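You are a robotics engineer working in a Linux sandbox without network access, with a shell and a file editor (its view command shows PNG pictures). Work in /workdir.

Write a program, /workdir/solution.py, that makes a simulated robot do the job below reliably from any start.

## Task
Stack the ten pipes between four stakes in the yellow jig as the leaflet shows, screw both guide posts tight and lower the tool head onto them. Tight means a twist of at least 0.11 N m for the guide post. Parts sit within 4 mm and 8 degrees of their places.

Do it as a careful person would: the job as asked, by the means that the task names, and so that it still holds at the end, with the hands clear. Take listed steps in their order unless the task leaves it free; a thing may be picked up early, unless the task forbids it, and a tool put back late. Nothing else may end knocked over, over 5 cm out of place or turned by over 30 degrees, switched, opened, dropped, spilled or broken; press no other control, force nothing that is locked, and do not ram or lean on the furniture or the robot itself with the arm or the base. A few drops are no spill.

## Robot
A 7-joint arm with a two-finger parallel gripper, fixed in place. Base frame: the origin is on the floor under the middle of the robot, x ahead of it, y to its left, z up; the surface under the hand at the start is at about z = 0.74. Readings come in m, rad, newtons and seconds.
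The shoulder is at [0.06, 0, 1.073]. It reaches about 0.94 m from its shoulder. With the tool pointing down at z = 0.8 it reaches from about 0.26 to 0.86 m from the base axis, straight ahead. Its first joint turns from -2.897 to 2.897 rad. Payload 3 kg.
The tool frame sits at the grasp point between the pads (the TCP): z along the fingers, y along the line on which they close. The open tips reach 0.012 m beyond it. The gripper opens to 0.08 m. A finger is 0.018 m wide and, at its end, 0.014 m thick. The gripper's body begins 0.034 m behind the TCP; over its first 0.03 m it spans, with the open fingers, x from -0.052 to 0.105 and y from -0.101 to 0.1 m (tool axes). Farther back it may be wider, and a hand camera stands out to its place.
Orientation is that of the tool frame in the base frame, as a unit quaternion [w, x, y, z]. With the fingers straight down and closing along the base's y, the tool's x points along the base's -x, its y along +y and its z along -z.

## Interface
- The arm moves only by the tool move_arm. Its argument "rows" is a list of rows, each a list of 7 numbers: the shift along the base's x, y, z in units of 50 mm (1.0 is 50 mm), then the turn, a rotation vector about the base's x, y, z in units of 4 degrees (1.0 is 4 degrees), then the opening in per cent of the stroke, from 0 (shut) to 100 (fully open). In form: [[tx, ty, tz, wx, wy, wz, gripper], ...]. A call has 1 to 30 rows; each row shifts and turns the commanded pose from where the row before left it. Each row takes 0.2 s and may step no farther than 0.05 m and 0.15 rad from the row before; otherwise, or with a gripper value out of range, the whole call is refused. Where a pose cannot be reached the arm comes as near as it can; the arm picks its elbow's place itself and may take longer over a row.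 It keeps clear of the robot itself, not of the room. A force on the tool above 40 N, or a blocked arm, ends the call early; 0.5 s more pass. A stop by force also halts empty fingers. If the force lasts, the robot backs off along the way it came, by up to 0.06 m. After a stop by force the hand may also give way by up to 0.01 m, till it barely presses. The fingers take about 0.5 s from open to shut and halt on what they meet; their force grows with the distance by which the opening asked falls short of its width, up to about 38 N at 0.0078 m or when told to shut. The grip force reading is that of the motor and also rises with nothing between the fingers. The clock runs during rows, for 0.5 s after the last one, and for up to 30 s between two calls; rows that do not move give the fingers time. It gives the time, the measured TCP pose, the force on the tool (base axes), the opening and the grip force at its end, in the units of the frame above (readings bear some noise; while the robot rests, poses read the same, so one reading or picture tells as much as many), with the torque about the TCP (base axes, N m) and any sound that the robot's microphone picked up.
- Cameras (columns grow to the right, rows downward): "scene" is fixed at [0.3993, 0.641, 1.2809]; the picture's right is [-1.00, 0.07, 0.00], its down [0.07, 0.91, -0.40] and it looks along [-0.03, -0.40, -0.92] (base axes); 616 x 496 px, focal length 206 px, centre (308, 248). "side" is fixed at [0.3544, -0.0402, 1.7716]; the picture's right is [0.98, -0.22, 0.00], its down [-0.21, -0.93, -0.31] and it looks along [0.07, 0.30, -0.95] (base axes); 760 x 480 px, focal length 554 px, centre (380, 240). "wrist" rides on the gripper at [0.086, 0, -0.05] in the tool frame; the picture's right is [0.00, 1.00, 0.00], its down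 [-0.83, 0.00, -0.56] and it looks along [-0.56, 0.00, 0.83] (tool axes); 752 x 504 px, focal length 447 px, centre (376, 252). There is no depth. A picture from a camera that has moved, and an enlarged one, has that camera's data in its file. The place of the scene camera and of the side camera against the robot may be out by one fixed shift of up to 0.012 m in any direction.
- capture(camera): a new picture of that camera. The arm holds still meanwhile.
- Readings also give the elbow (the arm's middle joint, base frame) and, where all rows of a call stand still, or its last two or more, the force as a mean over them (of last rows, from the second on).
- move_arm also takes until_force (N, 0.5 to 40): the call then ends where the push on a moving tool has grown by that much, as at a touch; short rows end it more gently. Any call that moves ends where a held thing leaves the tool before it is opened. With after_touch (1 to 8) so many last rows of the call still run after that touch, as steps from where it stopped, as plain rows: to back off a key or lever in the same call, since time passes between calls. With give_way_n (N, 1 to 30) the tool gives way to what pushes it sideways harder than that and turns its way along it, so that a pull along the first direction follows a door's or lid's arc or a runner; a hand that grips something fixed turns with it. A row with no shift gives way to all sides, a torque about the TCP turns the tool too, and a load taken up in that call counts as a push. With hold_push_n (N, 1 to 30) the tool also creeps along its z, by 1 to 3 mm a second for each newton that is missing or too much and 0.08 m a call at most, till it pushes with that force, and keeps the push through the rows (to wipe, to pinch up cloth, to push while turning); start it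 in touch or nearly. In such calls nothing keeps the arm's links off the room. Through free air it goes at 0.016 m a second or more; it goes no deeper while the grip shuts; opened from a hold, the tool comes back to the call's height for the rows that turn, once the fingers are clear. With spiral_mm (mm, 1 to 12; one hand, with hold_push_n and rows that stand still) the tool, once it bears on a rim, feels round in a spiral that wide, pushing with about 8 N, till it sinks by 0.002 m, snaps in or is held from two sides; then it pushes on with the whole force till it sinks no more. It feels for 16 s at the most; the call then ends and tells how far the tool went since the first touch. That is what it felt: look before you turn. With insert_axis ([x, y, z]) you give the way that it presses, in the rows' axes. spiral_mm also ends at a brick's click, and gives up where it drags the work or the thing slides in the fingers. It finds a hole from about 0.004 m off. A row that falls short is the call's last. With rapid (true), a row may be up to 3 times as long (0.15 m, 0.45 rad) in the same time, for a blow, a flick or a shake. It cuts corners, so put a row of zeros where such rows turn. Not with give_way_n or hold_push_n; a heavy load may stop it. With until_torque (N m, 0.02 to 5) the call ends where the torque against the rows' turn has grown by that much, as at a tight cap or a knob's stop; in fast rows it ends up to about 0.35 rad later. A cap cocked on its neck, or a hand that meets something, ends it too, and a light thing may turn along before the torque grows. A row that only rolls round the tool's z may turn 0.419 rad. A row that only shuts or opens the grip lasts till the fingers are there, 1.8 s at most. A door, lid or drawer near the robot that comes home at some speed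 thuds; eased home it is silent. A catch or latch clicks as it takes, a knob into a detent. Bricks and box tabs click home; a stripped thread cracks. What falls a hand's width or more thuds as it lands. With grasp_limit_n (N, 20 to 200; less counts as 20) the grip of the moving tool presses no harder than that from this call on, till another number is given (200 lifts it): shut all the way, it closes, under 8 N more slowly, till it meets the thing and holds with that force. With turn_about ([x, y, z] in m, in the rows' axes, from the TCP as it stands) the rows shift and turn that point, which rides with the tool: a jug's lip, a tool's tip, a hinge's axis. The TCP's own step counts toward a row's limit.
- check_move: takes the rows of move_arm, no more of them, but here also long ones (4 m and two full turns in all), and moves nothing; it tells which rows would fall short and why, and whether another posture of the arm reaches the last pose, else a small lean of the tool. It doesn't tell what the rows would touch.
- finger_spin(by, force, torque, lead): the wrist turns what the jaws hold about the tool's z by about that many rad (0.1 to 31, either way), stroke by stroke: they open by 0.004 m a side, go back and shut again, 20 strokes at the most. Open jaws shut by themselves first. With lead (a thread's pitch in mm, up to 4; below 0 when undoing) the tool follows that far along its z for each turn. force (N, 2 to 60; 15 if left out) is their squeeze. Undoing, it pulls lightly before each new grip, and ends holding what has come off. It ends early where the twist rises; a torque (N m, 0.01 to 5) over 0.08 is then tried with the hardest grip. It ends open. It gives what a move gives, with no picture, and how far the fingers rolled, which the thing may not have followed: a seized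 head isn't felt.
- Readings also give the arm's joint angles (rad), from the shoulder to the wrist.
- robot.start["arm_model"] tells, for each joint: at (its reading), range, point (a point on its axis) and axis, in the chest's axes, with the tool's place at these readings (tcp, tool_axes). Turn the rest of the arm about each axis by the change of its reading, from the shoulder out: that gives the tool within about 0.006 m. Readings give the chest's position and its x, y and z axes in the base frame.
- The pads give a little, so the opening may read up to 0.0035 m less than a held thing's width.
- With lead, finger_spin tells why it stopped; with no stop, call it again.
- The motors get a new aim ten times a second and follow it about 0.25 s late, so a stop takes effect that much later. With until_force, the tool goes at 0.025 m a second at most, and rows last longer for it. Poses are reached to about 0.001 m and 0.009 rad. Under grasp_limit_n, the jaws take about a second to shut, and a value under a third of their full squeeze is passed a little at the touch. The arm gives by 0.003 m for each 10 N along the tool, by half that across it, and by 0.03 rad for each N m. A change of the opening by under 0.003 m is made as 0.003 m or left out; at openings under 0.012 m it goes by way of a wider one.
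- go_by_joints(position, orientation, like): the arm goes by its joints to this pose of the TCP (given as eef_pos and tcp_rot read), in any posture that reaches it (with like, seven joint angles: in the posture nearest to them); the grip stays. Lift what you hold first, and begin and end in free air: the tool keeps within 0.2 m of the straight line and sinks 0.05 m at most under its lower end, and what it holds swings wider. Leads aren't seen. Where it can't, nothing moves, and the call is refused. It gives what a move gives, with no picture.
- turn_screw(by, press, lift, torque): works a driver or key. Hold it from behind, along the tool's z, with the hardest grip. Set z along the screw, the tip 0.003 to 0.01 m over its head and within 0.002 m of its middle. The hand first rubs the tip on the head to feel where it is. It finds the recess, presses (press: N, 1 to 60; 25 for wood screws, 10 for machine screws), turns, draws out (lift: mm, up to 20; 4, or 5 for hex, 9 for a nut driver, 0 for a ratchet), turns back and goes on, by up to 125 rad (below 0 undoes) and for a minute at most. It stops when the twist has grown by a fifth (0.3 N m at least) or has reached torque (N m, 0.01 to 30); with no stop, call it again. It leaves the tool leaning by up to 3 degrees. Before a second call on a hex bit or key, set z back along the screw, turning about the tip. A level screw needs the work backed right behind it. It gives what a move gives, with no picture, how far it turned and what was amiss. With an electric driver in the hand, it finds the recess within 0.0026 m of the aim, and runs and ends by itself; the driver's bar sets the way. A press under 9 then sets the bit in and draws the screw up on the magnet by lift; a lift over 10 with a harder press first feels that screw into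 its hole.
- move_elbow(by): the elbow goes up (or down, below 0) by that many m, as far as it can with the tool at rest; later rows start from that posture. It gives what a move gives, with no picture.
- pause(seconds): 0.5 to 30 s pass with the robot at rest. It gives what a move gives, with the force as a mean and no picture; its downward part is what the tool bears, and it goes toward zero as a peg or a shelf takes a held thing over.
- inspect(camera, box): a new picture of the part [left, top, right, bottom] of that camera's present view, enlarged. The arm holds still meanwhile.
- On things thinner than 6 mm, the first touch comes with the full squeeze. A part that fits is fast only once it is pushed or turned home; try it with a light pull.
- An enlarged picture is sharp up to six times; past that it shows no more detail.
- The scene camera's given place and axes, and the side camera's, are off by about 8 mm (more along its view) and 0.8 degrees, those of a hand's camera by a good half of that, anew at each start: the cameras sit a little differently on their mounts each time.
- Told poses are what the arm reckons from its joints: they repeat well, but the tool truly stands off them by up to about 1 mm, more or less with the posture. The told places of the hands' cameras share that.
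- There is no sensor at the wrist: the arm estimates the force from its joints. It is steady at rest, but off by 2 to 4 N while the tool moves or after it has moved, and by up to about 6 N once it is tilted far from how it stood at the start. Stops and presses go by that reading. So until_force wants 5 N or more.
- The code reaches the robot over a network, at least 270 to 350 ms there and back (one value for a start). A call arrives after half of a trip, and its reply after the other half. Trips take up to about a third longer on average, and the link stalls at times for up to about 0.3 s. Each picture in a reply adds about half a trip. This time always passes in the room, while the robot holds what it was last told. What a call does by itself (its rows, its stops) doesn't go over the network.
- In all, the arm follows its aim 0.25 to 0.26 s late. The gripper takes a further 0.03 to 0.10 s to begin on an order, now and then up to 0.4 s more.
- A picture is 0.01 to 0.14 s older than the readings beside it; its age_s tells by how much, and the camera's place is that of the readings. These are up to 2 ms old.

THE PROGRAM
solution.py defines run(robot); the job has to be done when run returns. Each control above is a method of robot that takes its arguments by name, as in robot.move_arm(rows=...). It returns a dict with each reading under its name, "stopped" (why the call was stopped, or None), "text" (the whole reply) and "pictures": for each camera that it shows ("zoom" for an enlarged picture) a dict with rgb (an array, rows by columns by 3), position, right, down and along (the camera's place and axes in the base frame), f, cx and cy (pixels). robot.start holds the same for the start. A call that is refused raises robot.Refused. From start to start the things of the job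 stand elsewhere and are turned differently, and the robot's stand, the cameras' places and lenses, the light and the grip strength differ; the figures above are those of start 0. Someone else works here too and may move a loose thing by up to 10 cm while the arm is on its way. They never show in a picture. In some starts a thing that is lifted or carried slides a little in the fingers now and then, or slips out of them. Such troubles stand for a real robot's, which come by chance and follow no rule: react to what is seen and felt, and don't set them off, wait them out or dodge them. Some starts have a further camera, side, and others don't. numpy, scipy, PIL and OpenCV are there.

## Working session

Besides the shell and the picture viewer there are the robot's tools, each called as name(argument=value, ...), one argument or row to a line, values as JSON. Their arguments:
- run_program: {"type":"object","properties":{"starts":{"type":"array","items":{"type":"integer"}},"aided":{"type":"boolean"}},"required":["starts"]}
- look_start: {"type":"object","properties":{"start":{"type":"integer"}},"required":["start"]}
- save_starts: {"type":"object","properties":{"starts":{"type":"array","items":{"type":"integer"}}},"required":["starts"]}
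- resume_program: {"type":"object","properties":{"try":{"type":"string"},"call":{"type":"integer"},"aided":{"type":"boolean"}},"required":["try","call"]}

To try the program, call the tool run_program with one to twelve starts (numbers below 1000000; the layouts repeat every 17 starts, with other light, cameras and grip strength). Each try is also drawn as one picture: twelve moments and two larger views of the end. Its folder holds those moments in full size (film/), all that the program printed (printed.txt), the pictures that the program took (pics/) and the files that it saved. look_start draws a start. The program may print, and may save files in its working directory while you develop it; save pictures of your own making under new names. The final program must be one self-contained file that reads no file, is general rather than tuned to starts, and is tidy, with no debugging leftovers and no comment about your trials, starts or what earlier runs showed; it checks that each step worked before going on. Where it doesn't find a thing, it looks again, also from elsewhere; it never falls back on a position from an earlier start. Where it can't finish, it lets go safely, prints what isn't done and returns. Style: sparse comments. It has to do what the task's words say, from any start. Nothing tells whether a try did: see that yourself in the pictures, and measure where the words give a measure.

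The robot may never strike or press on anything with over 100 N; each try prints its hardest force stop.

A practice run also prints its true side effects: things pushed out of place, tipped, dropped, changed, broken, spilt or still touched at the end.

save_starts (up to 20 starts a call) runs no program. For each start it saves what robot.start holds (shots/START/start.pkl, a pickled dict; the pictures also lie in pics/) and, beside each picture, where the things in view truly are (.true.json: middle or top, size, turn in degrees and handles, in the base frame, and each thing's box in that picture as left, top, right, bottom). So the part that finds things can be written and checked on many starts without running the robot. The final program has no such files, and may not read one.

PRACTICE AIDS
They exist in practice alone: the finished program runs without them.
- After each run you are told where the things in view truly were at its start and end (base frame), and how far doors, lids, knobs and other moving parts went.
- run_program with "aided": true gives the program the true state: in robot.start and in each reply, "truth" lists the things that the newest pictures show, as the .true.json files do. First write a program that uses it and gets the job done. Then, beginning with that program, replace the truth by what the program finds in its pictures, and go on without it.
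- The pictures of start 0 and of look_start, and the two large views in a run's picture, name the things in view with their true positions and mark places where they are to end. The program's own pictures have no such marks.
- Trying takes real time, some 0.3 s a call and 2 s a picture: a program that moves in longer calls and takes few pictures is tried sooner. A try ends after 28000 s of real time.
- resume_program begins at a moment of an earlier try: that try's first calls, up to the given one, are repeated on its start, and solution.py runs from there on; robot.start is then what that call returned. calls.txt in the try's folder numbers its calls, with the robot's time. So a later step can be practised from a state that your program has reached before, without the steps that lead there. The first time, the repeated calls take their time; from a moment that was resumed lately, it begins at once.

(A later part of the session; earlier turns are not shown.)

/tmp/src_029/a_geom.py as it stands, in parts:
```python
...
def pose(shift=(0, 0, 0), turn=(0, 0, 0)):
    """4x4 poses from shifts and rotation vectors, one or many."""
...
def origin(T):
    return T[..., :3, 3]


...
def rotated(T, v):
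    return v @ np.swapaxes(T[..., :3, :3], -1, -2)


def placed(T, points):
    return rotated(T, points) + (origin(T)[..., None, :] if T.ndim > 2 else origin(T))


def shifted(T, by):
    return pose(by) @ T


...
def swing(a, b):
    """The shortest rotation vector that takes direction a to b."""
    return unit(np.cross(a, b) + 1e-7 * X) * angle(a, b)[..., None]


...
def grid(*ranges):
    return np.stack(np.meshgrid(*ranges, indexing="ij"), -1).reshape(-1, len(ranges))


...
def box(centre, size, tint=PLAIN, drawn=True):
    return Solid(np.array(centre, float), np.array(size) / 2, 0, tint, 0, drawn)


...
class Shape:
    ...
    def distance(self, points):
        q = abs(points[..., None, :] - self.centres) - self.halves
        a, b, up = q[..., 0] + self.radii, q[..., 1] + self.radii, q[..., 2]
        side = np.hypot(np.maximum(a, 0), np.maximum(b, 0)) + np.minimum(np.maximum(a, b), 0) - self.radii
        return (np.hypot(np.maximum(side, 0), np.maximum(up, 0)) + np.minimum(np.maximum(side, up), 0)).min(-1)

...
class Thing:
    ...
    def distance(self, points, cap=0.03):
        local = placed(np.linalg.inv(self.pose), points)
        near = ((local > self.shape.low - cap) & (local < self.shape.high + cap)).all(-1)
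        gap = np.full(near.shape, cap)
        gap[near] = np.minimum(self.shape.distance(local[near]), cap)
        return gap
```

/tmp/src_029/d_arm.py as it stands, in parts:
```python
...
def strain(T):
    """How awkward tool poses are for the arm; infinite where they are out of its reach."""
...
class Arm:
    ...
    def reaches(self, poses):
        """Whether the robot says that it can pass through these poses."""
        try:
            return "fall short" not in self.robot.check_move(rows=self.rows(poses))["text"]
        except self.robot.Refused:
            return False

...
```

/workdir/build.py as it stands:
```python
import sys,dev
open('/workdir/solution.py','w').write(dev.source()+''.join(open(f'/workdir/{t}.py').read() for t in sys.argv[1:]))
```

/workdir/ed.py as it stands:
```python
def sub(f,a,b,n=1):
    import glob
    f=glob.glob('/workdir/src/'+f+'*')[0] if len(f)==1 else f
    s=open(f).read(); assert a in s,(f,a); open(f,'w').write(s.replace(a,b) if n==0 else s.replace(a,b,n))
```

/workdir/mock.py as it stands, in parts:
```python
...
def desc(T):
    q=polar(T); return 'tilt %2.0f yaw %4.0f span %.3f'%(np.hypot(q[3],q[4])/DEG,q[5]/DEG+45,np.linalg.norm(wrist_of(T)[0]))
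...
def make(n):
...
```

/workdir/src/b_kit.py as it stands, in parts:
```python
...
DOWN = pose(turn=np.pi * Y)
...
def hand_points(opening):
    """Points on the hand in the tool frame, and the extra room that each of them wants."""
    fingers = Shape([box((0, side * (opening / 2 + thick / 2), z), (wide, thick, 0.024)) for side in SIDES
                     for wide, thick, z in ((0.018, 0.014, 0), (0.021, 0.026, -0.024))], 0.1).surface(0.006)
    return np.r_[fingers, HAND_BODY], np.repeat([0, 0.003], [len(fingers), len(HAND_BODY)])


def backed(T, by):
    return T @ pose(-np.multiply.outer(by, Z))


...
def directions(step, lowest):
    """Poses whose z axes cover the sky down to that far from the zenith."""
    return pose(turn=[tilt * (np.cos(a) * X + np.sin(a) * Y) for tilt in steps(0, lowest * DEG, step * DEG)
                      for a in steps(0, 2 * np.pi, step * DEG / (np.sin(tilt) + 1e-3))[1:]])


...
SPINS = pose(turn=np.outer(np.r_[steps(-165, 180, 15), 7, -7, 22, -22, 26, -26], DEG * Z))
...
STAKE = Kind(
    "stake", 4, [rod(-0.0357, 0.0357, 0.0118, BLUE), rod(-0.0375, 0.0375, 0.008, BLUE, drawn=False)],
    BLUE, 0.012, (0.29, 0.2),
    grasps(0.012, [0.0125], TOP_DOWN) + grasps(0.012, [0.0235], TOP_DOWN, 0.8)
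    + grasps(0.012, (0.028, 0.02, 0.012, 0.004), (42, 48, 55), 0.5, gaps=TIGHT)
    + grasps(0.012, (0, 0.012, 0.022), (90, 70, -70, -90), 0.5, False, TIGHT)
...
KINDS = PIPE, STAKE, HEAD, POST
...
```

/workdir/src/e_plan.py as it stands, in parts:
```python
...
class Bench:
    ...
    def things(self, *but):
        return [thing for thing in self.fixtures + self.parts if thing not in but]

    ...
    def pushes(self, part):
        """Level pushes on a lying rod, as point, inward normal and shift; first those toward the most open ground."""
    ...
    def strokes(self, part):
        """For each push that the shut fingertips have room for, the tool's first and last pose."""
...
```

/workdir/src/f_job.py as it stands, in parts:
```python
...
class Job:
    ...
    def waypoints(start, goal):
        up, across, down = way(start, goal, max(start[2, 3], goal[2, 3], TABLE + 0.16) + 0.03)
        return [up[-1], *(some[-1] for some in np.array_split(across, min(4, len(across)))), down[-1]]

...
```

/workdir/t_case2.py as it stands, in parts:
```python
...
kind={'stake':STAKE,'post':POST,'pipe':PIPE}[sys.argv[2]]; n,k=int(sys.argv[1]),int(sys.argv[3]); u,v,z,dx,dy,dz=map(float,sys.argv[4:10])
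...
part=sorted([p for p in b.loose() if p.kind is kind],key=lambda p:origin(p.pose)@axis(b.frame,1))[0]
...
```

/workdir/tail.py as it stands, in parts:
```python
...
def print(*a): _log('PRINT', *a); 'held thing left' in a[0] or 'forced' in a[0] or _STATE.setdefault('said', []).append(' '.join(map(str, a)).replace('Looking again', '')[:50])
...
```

View /workdir/v/a.png

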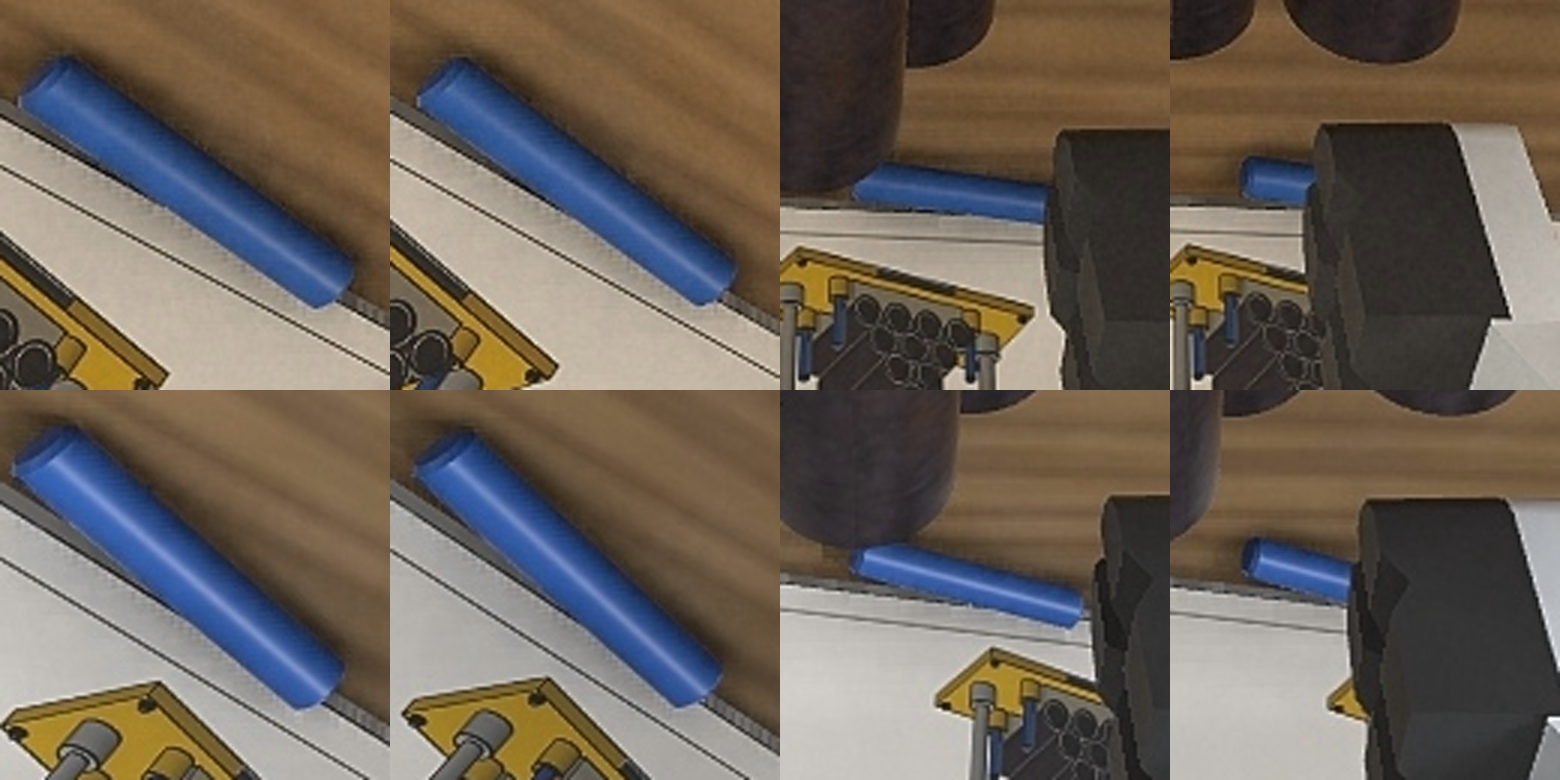

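```bash
cd /workdir && cat > /tmp/e12.py <<'E'
from ed import sub
sub('b','box((0, 0.054, 0.15), (wide','box((0, 0.056, 0.15), (wide')
sub('e','on_end = grid([0], (0, 0.006, -0.006), [ends[side]])','on_end = grid([0], (0, 0.005, -0.005, 0.01, -0.01), [ends[side]])')
sub('e','''        (hand, room), others = hand_points(0), self.things(part)
''','''        (hand, room), others = hand_points(0), self.things(part)
        tip = hand[hand[:, 2] > -0.013]
''')
sub('e','tips = placed(tools, hand[hand[:, 2] > -0.013])','tips = placed(tools, tip)')
sub('e','''            costs = strain(tools) + strain(shifted(tools, shift))
''','''            meets = part.distance(placed(tools, tip) + 0.01 * inward).min(1) < -0.0022
            costs = np.where(meets, strain(tools) + strain(shifted(tools, shift)), np.inf)
''')
sub('f','''        if part.kind.round and abs(part.pose[2, 2]) < 0.6 and self.nudges[part.kind] < 6:
            for start, end in self.bench.strokes(part):
                if self.arm.reaches([*self.waypoints(self.arm.aim, backed(start, 0.06)), start, end]):
                    self.nudges[part.kind] += 1
''','''        tried = self.nudges[part.kind]
        if part.kind.round and abs(part.pose[2, 2]) < 0.6 and len(tried) < 6:
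            for start, end in self.bench.strokes(part):
                fresh = all(np.linalg.norm(origin(start) - earlier) > 0.003 for earlier in tried)
                if fresh and self.arm.reaches([*self.waypoints(self.arm.aim, backed(start, 0.06)), start, end]):
                    tried.append(origin(start))
''')
sub('f','self.pushes, self.nudges, self.searches = Counter(), Counter(), Counter()','self.pushes, self.searches, self.nudges = Counter(), Counter(), {kind: [] for kind in KINDS}')
E
PYTHONPATH=/workdir python /tmp/e12.py; (timeout 280 python t_case2.py 9 stake 1 -71 232 6 .98 -.19 0 2>&1 | tail -22 | cut -c1-150) & (timeout 280 python t_case2.py 3 stake 1 -52 247.5 6 .925 -.385 0 2>&1 | tail -22 | cut -c1-150 > /tmp/o2); wait; cat /tmp/o2
```

```text
source [0. 0. 0.]
ok 233 0.075 [-10.   7.   0.] tilt 45 yaw  169 span 0.686 15.2
    1.4 0.075 [-10.   4.   0.] tilt 45 yaw  169 span 0.685 LEAFLET_ROOM 1.5 [  9. -54.  12.] cost inf
    0.7 0.075 [-10.   7.   0.] tilt 45 yaw  169 span 0.686 LEAFLET_ROOM 0.7 [  9. -54.  12.] cost 14.0
    0.0 0.075 [-10.   0.   0.] tilt 26 yaw  -11 span 0.703 LEAFLET_ROOM 0.0 [-9. 54. 12.] cost inf
    -0.1 0.075 [-9.  4.  0.] tilt 45 yaw  169 span 0.686 LEAFLET_ROOM -0.1 [  9. -54.  12.] cost inf
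    -0.4 0.075 [-10.   0.   0.] tilt 22 yaw  -11 span 0.711 LEAFLET_ROOM -0.4 [-9. 54. 12.] cost inf
    -0.9 0.075 [-9.  7.  0.] tilt 45 yaw  169 span 0.687 LEAFLET_ROOM -0.9 [  9. -54.  12.] cost inf
stake [-71. 232.   6.] tilt 45 yaw  169 span 0.686 -> [-500. -155.    6.] tilt  0 yaw   48 span 0.555 g [-10.   7.   0.] rows 126 zmax 1.10 t7.2
stake [-500. -155.    6.] tilt 42 yaw  135 span 0.493 -> [-83.  45.  49.] tilt 48 yaw  -47 span 0.517 g [-10.   0.  28.] rows 125 zmax 0.94 t1.5
True 8.606963872909546
source [0. 0. 0.]
    -1.8 0.075 [-10.   4.   0.] tilt 45 yaw  158 span 0.705 LEAFLET_ROOM -1.8 [  9. -54.  12.] cost inf
    -2.6 0.075 [-10.   7.   0.] tilt 45 yaw  158 span 0.706 LEAFLET_ROOM -2.6 [  9. -54.  12.] cost inf
    -3.4 0.075 [-9.  4.  0.] tilt 45 yaw  158 span 0.706 LEAFLET_ROOM -3.4 [  9. -54.  12.] cost inf
    -4.2 0.075 [-9.  7.  0.] tilt 45 yaw  158 span 0.708 LEAFLET_ROOM -4.2 [  9. -54.  12.] cost inf
    -5.9 0.075 [-7.  7.  0.] tilt 45 yaw  158 span 0.709 LEAFLET_ROOM -5.9 [  9. -54.  12.] cost inf
    -29.9 0.075 [-10.  -7.   0.] tilt 45 yaw  -22 span 0.706 LEAFLET_ROOM -2.6 [-9. 54. 12.] cost inf
stake [-400.   28.   43.] tilt  0 yaw   18 span 0.646 -> [-83.  45.  49.] tilt  0 yaw   44 span 0.583 g [ 0.  0. 12.] rows 82 zmax 1.10 t8.3
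stake [-400.   83.   43.] tilt  6 yaw   35 span 0.679 -> [ 83. -45.  49.] tilt  6 yaw   45 span 0.499 g [ 0.  0. 12.] rows 77 zmax 0.93 t8.9
False 26.258723974227905
```

```bash
cd /workdir && cat > t_st.py <<'E'
from mock import *
job=make(3); b=job.bench
part=[p for p in b.parts if p.kind is STAKE][0]
part.pose=b.frame@pose((-.052,.2475,.006),swing(Z,np.array([.925,-.385,0])))
Fi=np.linalg.inv(b.frame)
print(len(b.pushes(part)),[((placed(Fi,p)*1e3).round().tolist(),(rotated(Fi,s)*1e3).round().tolist()) for p,i,s in b.pushes(part)][:40:5])
for st,lo in((20,40),(18,54),(15,45),(15,60)):
    POINTINGS=(directions(st,lo)[:, None] @ SPINS[2:24:3] @ DOWN).reshape(-1, 4, 4); t=time.time()
    r=list(b.strokes(part)); print(st,lo,len(POINTINGS),len(r),[desc(a) for a,e in r[:3]],time.time()-t)
E
timeout 400 python t_st.py
```

```text
24 [([-50.0, 253.0, 6.0], [-31.0, -74.0, 0.0]), ([-25.0, 243.0, 6.0], [-19.0, -46.0, 0.0]), ([-85.0, 267.0, 6.0], [74.0, -31.0, 0.0]), ([-85.0, 267.0, 6.0], [46.0, -19.0, 0.0]), ([-85.0, 267.0, 6.0], [23.0, -10.0, 0.0])]
20 40 160 0 [] 0.5510015487670898
18 54 296 0 [] 0.5538744926452637
15 45 304 0 [] 0.5379951000213623
15 60 472 0 [] 0.5454516410827637
```

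```bash
cd /workdir && python build.py tail && python -c "import solution" 2>&1 | tail -2
```

```text
(no output)
```

resume_program(
  try="031_start5007",
  call=51,
  aided=true,
)

```text
start 5007: the program ran to its end; ended at 747 s after 241 calls; force stops 0; side effects: none; picture: runs/034_start5007/film.png
truly, at the start (base frame, m): short pipe middle [0.274, 0.485, 0.771], turned 45.0 degrees; short pipe middle [0.645, 0.114, 0.771], turned 45.0 degrees; short pipe middle [0.318, 0.532, 0.771], turned 45.0 degrees; short pipe middle [0.687, 0.163, 0.771], turned 45.0 degrees; short pipe middle [0.36, 0.581, 0.771], turned 45.0 degrees; short pipe middle [0.732, 0.208, 0.771], turned 45.0 degrees; short pipe middle [0.407, 0.624, 0.771], turned 45.0 degrees; short pipe middle [0.775, 0.255, 0.771], turned 45.0 degrees; short pipe middle [0.45, 0.671, 0.771], turned 45.0 degrees; short pipe middle [0.827, 0.294, 0.771], turned 45.0 degrees; blue stake middle [0.207, 0.617, 0.783], turned -45.0 degrees; blue stake middle [0.246, 0.656, 0.783], turned -45.0 degrees; blue stake middle [0.285, 0.695, 0.783], turned -45.0 degrees; blue stake middle [0.324, 0.734, 0.783], turned -45.0 degrees; red tool head middle [0.468, 0.297, 0.783], turned 148.0 degrees; guide post middle [0.799, 0.078, 0.854], turned -45.0 degrees
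truly, at the end (base frame, m): short pipe middle [0.589, 0.351, 0.79], turned -45.0 degrees; short pipe middle [0.562, 0.378, 0.79], turned -45.0 degrees; short pipe middle [0.534, 0.406, 0.79], turned -45.0 degrees; short pipe middle [0.506, 0.432, 0.79], turned -45.0 degrees; short pipe middle [0.575, 0.364, 0.818], turned -45.0 degrees; short pipe middle [0.547, 0.391, 0.818], turned -45.0 degrees; short pipe middle [0.521, 0.42, 0.818], turned -45.0 degrees; short pipe middle [0.562, 0.378, 0.845], turned -45.0 degrees; short pipe middle [0.535, 0.406, 0.845], turned -45.0 degrees; short pipe middle [0.548, 0.392, 0.872], turned -45.0 degrees; blue stake middle [0.639, 0.366, 0.789], turned -60.0 degrees; blue stake middle [0.663, 0.607, 0.746], turned -148.0 degrees; blue stake middle [0.521, 0.483, 0.789], turned -45.0 degrees; blue stake middle [0.575, 0.302, 0.789], turned -90.0 degrees; red tool head middle [0.468, 0.297, 0.783], turned 148.0 degrees; guide post middle [0.799, 0.078, 0.854], turned -45.0 degrees
['Stopping: no stake can be brought to its place.', 'Not done: place stake (1), place tool head (1), pl', '10 pipe 2.0 4 stake 193.2 1 head 200.5 2 post 280.4'] [0.9 0.8 1. ]
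```

```bash
cd /workdir && PYTHONPATH=/workdir python - <<'E'
from ed import sub
sub('b','box((0, 0.056, 0.15), (wide','box((0, 0.059, 0.15), (wide')
E
python build.py tail; (timeout 280 python t_case2.py 9 stake 1 -71 232 6 .98 -.19 0 2>&1 | grep -v "^   " | cut -c1-150) & (timeout 280 python t_case2.py 3 stake 1 -52 247.5 6 .925 -.385 0 2>&1 | grep -v "^   " | cut -c1-150 > /tmp/o2); wait; cat /tmp/o2
```

```text
source [0. 0. 0.]
ok 228 0.075 [-9.  7.  0.] tilt 45 yaw  169 span 0.687 15.6
ok 230 0.075 [-10.   0.   0.] tilt 26 yaw  -11 span 0.703 2.6
ok 232 0.075 [-10.  -4.   0.] tilt 26 yaw  -11 span 0.706 3.3
ok 233 0.075 [-10.   7.   0.] tilt 45 yaw  169 span 0.686 13.6
stake [-71. 232.   6.] tilt 26 yaw  -11 span 0.703 -> [-500. -155.    6.] tilt  0 yaw   47 span 0.560 g [-10.   0.   0.] rows 91 zmax 1.10 t8.3
stake [-500. -155.    6.] tilt 42 yaw  135 span 0.493 -> [-83.  45.  49.] tilt 48 yaw  -47 span 0.517 g [-10.   0.  28.] rows 125 zmax 0.94 t1.4
True 9.512071371078491
source [0. 0. 0.]
ok 231 0.075 [-10.   4.   0.] tilt 45 yaw  158 span 0.705 17.3
stake [-52. 248.   6.] tilt 45 yaw  158 span 0.705 -> [-500. -155.    6.] tilt  0 yaw   47 span 0.557 g [-10.   4.   0.] rows 125 zmax 1.10 t6.6
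stake [-500. -155.    6.] tilt 42 yaw  135 span 0.493 -> [-83.  45.  49.] tilt 48 yaw  -47 span 0.517 g [-10.   0.  28.] rows 125 zmax 0.94 t1.4
True 7.89007568359375
```

resume_program(
  try="031_start5007",
  call=51,
  aided=true,
)

```text
start 5007: the program ran to its end; ended at 1195 s after 390 calls; force stops 0; side effects: none; picture: runs/035_start5007/film.png
truly, at the start (base frame, m): short pipe middle [0.274, 0.485, 0.771], turned 45.0 degrees; short pipe middle [0.645, 0.114, 0.771], turned 45.0 degrees; short pipe middle [0.318, 0.532, 0.771], turned 45.0 degrees; short pipe middle [0.687, 0.163, 0.771], turned 45.0 degrees; short pipe middle [0.36, 0.581, 0.771], turned 45.0 degrees; short pipe middle [0.732, 0.208, 0.771], turned 45.0 degrees; short pipe middle [0.407, 0.624, 0.771], turned 45.0 degrees; short pipe middle [0.775, 0.255, 0.771], turned 45.0 degrees; short pipe middle [0.45, 0.671, 0.771], turned 45.0 degrees; short pipe middle [0.827, 0.294, 0.771], turned 45.0 degrees; blue stake middle [0.207, 0.617, 0.783], turned -45.0 degrees; blue stake middle [0.246, 0.656, 0.783], turned -45.0 degrees; blue stake middle [0.285, 0.695, 0.783], turned -45.0 degrees; blue stake middle [0.324, 0.734, 0.783], turned -45.0 degrees; red tool head middle [0.468, 0.297, 0.783], turned 148.0 degrees; guide post middle [0.799, 0.078, 0.854], turned -45.0 degrees
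truly, at the end (base frame, m): short pipe middle [0.588, 0.35, 0.79], turned -45.0 degrees; short pipe middle [0.561, 0.378, 0.79], turned -45.0 degrees; short pipe middle [0.535, 0.406, 0.79], turned -45.0 degrees; short pipe middle [0.507, 0.433, 0.79], turned -45.0 degrees; short pipe middle [0.575, 0.364, 0.818], turned -45.0 degrees; short pipe middle [0.548, 0.392, 0.818], turned -45.0 degrees; short pipe middle [0.521, 0.42, 0.818], turned -45.0 degrees; short pipe middle [0.561, 0.378, 0.845], turned -45.0 degrees; short pipe middle [0.535, 0.406, 0.845], turned -45.0 degrees; short pipe middle [0.548, 0.392, 0.873], turned -45.0 degrees; blue stake middle [0.639, 0.366, 0.789], turned -60.0 degrees; blue stake middle [0.458, 0.419, 0.789], turned 116.0 degrees; blue stake middle [0.521, 0.483, 0.789], turned -45.0 degrees; blue stake middle [0.575, 0.302, 0.789], turned -90.0 degrees; red tool head middle [0.548, 0.392, 0.94], turned 135.0 degrees; guide post middle [0.46, 0.48, 0.862], turned 0.0 degrees
[": something is in the hand's way.", 'LOST guide post at [251.  37. 289.]', 'Done: the stack is built, the posts are tight, the', '10 pipe 1.9 4 stake 0.8 1 head 0.7 1 post 0.5'] [2.2 1.2 1.8]
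```

```bash
cd /workdir && sed -n 30,75p runs/035_start5007/log.txt | cut -c1-200
```

```text
 290.7    align stake 1 pic 16 0.45 moved [-0.1 -0.   0.7] turn 0.0 err [ 0.2 -1.2  0.8]
 290.7 PLAN stake 1 0 t 0.0 none
 290.7 PLAN stake 1 62 t 6.8 [-71. 229.  16.] tilt 22 yaw -13 span 0.711 -> [-500. -115.   16.] tilt 0 yaw 49 span 0.591 g [-10.5   0.    0. ]
 304.3    align stake 1 pic 17 0.64 moved [-1.2 -0.2 -0. ] turn 0.1 err [ 1.2 -0.8 -0. ]
 310.1    move_arm {'until_force': 7.5} z 0.7595 F [-1.8, -0.4, 2.2] Tz -0.07 w 0.0802 stopped in row 11: TOUCH 
 310.1    feel short 3.8
 310.1 PRINT Looking again: something is in the hand's way.
 314.3    move_arm {'until_force': 15} z 0.8051 F [-0.9, 0.2, -0.6] Tz -0.03 w 0.0802  
 326.8    align pipe 2 pic 20 0.49 moved [-0.5  1.2  0.3] turn 0.5 err [ 1.3 -0.   1.3]
 326.8    align pipe 2 pic 20 0.39 moved [-0.9  0.9  0.4] turn 0.7 err [1.2 0.2 0.8]
 326.8    align stake 2 pic 20 0.40 moved [-0.5 -0.  -0. ] turn 0.2 err [ 0.1 -0.6  0. ]
 326.8 search stake 1 of 1 views 3 pic 20 t 0.7 [0.67] [-71. 231.   6.] [0.98, -0.21, -0.0]
 326.8 STACK [] err [] [ 12.  97. 392.] tilt 6 yaw 44 span 0.672
 326.8 PLAN stake 1 0 t 0.0 none
 326.8 PLAN stake 1 62 t 7.2 [-72. 227.  16.] tilt 22 yaw -13 span 0.710 -> [-500. -115.   16.] tilt 0 yaw 49 span 0.591 g [-10.5   0.    0. ]
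 343.1    align stake 1 pic 21 0.67 moved [-1.6  1.4  0.3] turn 0.3 err [ 0.  -0.3  0.3]
 348.9    move_arm {'until_force': 7.5} z 0.7580 F [-2.0, -1.7, 1.7] Tz 0.15 w 0.0802  
 348.9    feel short 2.0
 350.7    grip 0.0741 34.9 [0.72, 1.38, 0.17, 0.75, -0.38, 0.65, 0.42]
 360.8    inhand stake pic 22 0.00 n 1 w 0.0741 moved [0. 0. 0.] turn 0.0 err [ 0.2  0.4 -0.3]
 365.0    move_arm {'until_force': 7.5} z 0.7580 F [0.0, -0.2, 0.5] Tz 0.08 w 0.0741 stopped in row 8: TOUCH 
 365.0    feel short 5.1
 377.0    go_by_joints {'position': [0.2046, 0.6344, 1.149], 'orientation': [0.001, 0.985, -0.17, 0.014], 'like': [1.3466930142007347, 0.0, 0.0, 2.1, 0.0, 1.1, -1.4530892552008483]} z 1.1491 F [0.0, -
 388.0    align pipe 2 pic 25 0.57 moved [ 0.7 -1.2  0.1] turn 0.6 err [ 1.6 -1.9 -0.5]
 388.0    align pipe 2 pic 25 0.53 moved [ 1.  -1.6  0.1] turn 0.8 err [ 0.9 -1.9 -0.6]
 388.0    align stake 3 pic 25 0.70 moved [-0.3 -0.8 -0.2] turn 0.2 err [ 0.7 -0.2 -0.1]
 388.0 PLAN stake 1 0 t 1.3 [-500. -144.   16.] tilt 48 yaw 137 span 0.523 -> [-91. -51.  77.] tilt 42 yaw -54 span 0.441 g [-10.   0.  28.]
 406.8    align stake 1 pic 26 0.64 moved [-1.   1.4  0.1] turn 0.1 err [-0.3  1.2  0.1]
 412.4    move_arm {'until_force': 7.5} z 0.7562 F [-2.2, 0.6, -0.4] Tz -0.02 w 0.0243  
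 412.4    feel short 0.3
 413.7    grip 0.011 35.1 [1.56, 0.76, 0.03, 1.88, -1.83, 0.6, -0.67]
 430.8    inhand stake pic 27 0.47 n 1 w 0.011 moved [-0.8 -0.8 -1.3] turn 0.8 err [-0.6  0.4 -0.3]
 430.8    align jig/other 1 pic 27 0.50 moved [0.3 1.6 0.1] turn 0.0 
 437.4    move_arm {'until_force': 7.5} z 0.8179 F [-3.7, -1.7, 3.1] Tz 0.17 w 0.011 stopped in row 19: TOUCH 
 437.4    feel short 7.5
 442.4    align stake 1 pic 28 0.49 moved [-0.2  0.3  0.4] turn 0.1 err [-0.4  0.2  0.5]
 442.4 PLAN pipe 1 0 t 0.0 [-255. -130.   34.] tilt 7 yaw 69 span 0.429 -> [58. -4. 54.] tilt 0 yaw 11 span 0.547 g [-4.5  0.  -4. ]
 453.1    align pipe 1 pic 29 0.45 moved [-0.6  0.5  0. ] turn 0.0 err [-0.2  0.2 -1.4]
 458.6    move_arm {'until_force': 7.5} z 0.7737 F [-0.2, -1.2, -0.4] Tz 0.04 w 0.046  
 458.6    feel short 0.5
 459.9    grip 0.0331 34.8 [1.25, 0.5, -0.09, 2.34, 0.02, 0.19, -1.19]
 467.8    mouth 1.00 moved [-0.3 -3.7  0.5]
 467.8    inhand pipe pic 30 1.00 n 1 w 0.0331 moved [-0.3 -3.7  0.5] turn 0.0 err [-0.3  0.2  0.9]
 472.1    move_arm {'until_force': 7.5} z 0.7951 F [0.4, -0.8, -3.7] Tz 0.06 w 0.0331 stopped in row 8: TOUCH 
 472.1    feel short 6.0
 478.9    mouth 1.00 moved [-0.8  0.4  0. ]
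```

```bash
cd /workdir && cp -r src /tmp/src_035 && python build.py tail drops
```

```text
(no output)
```

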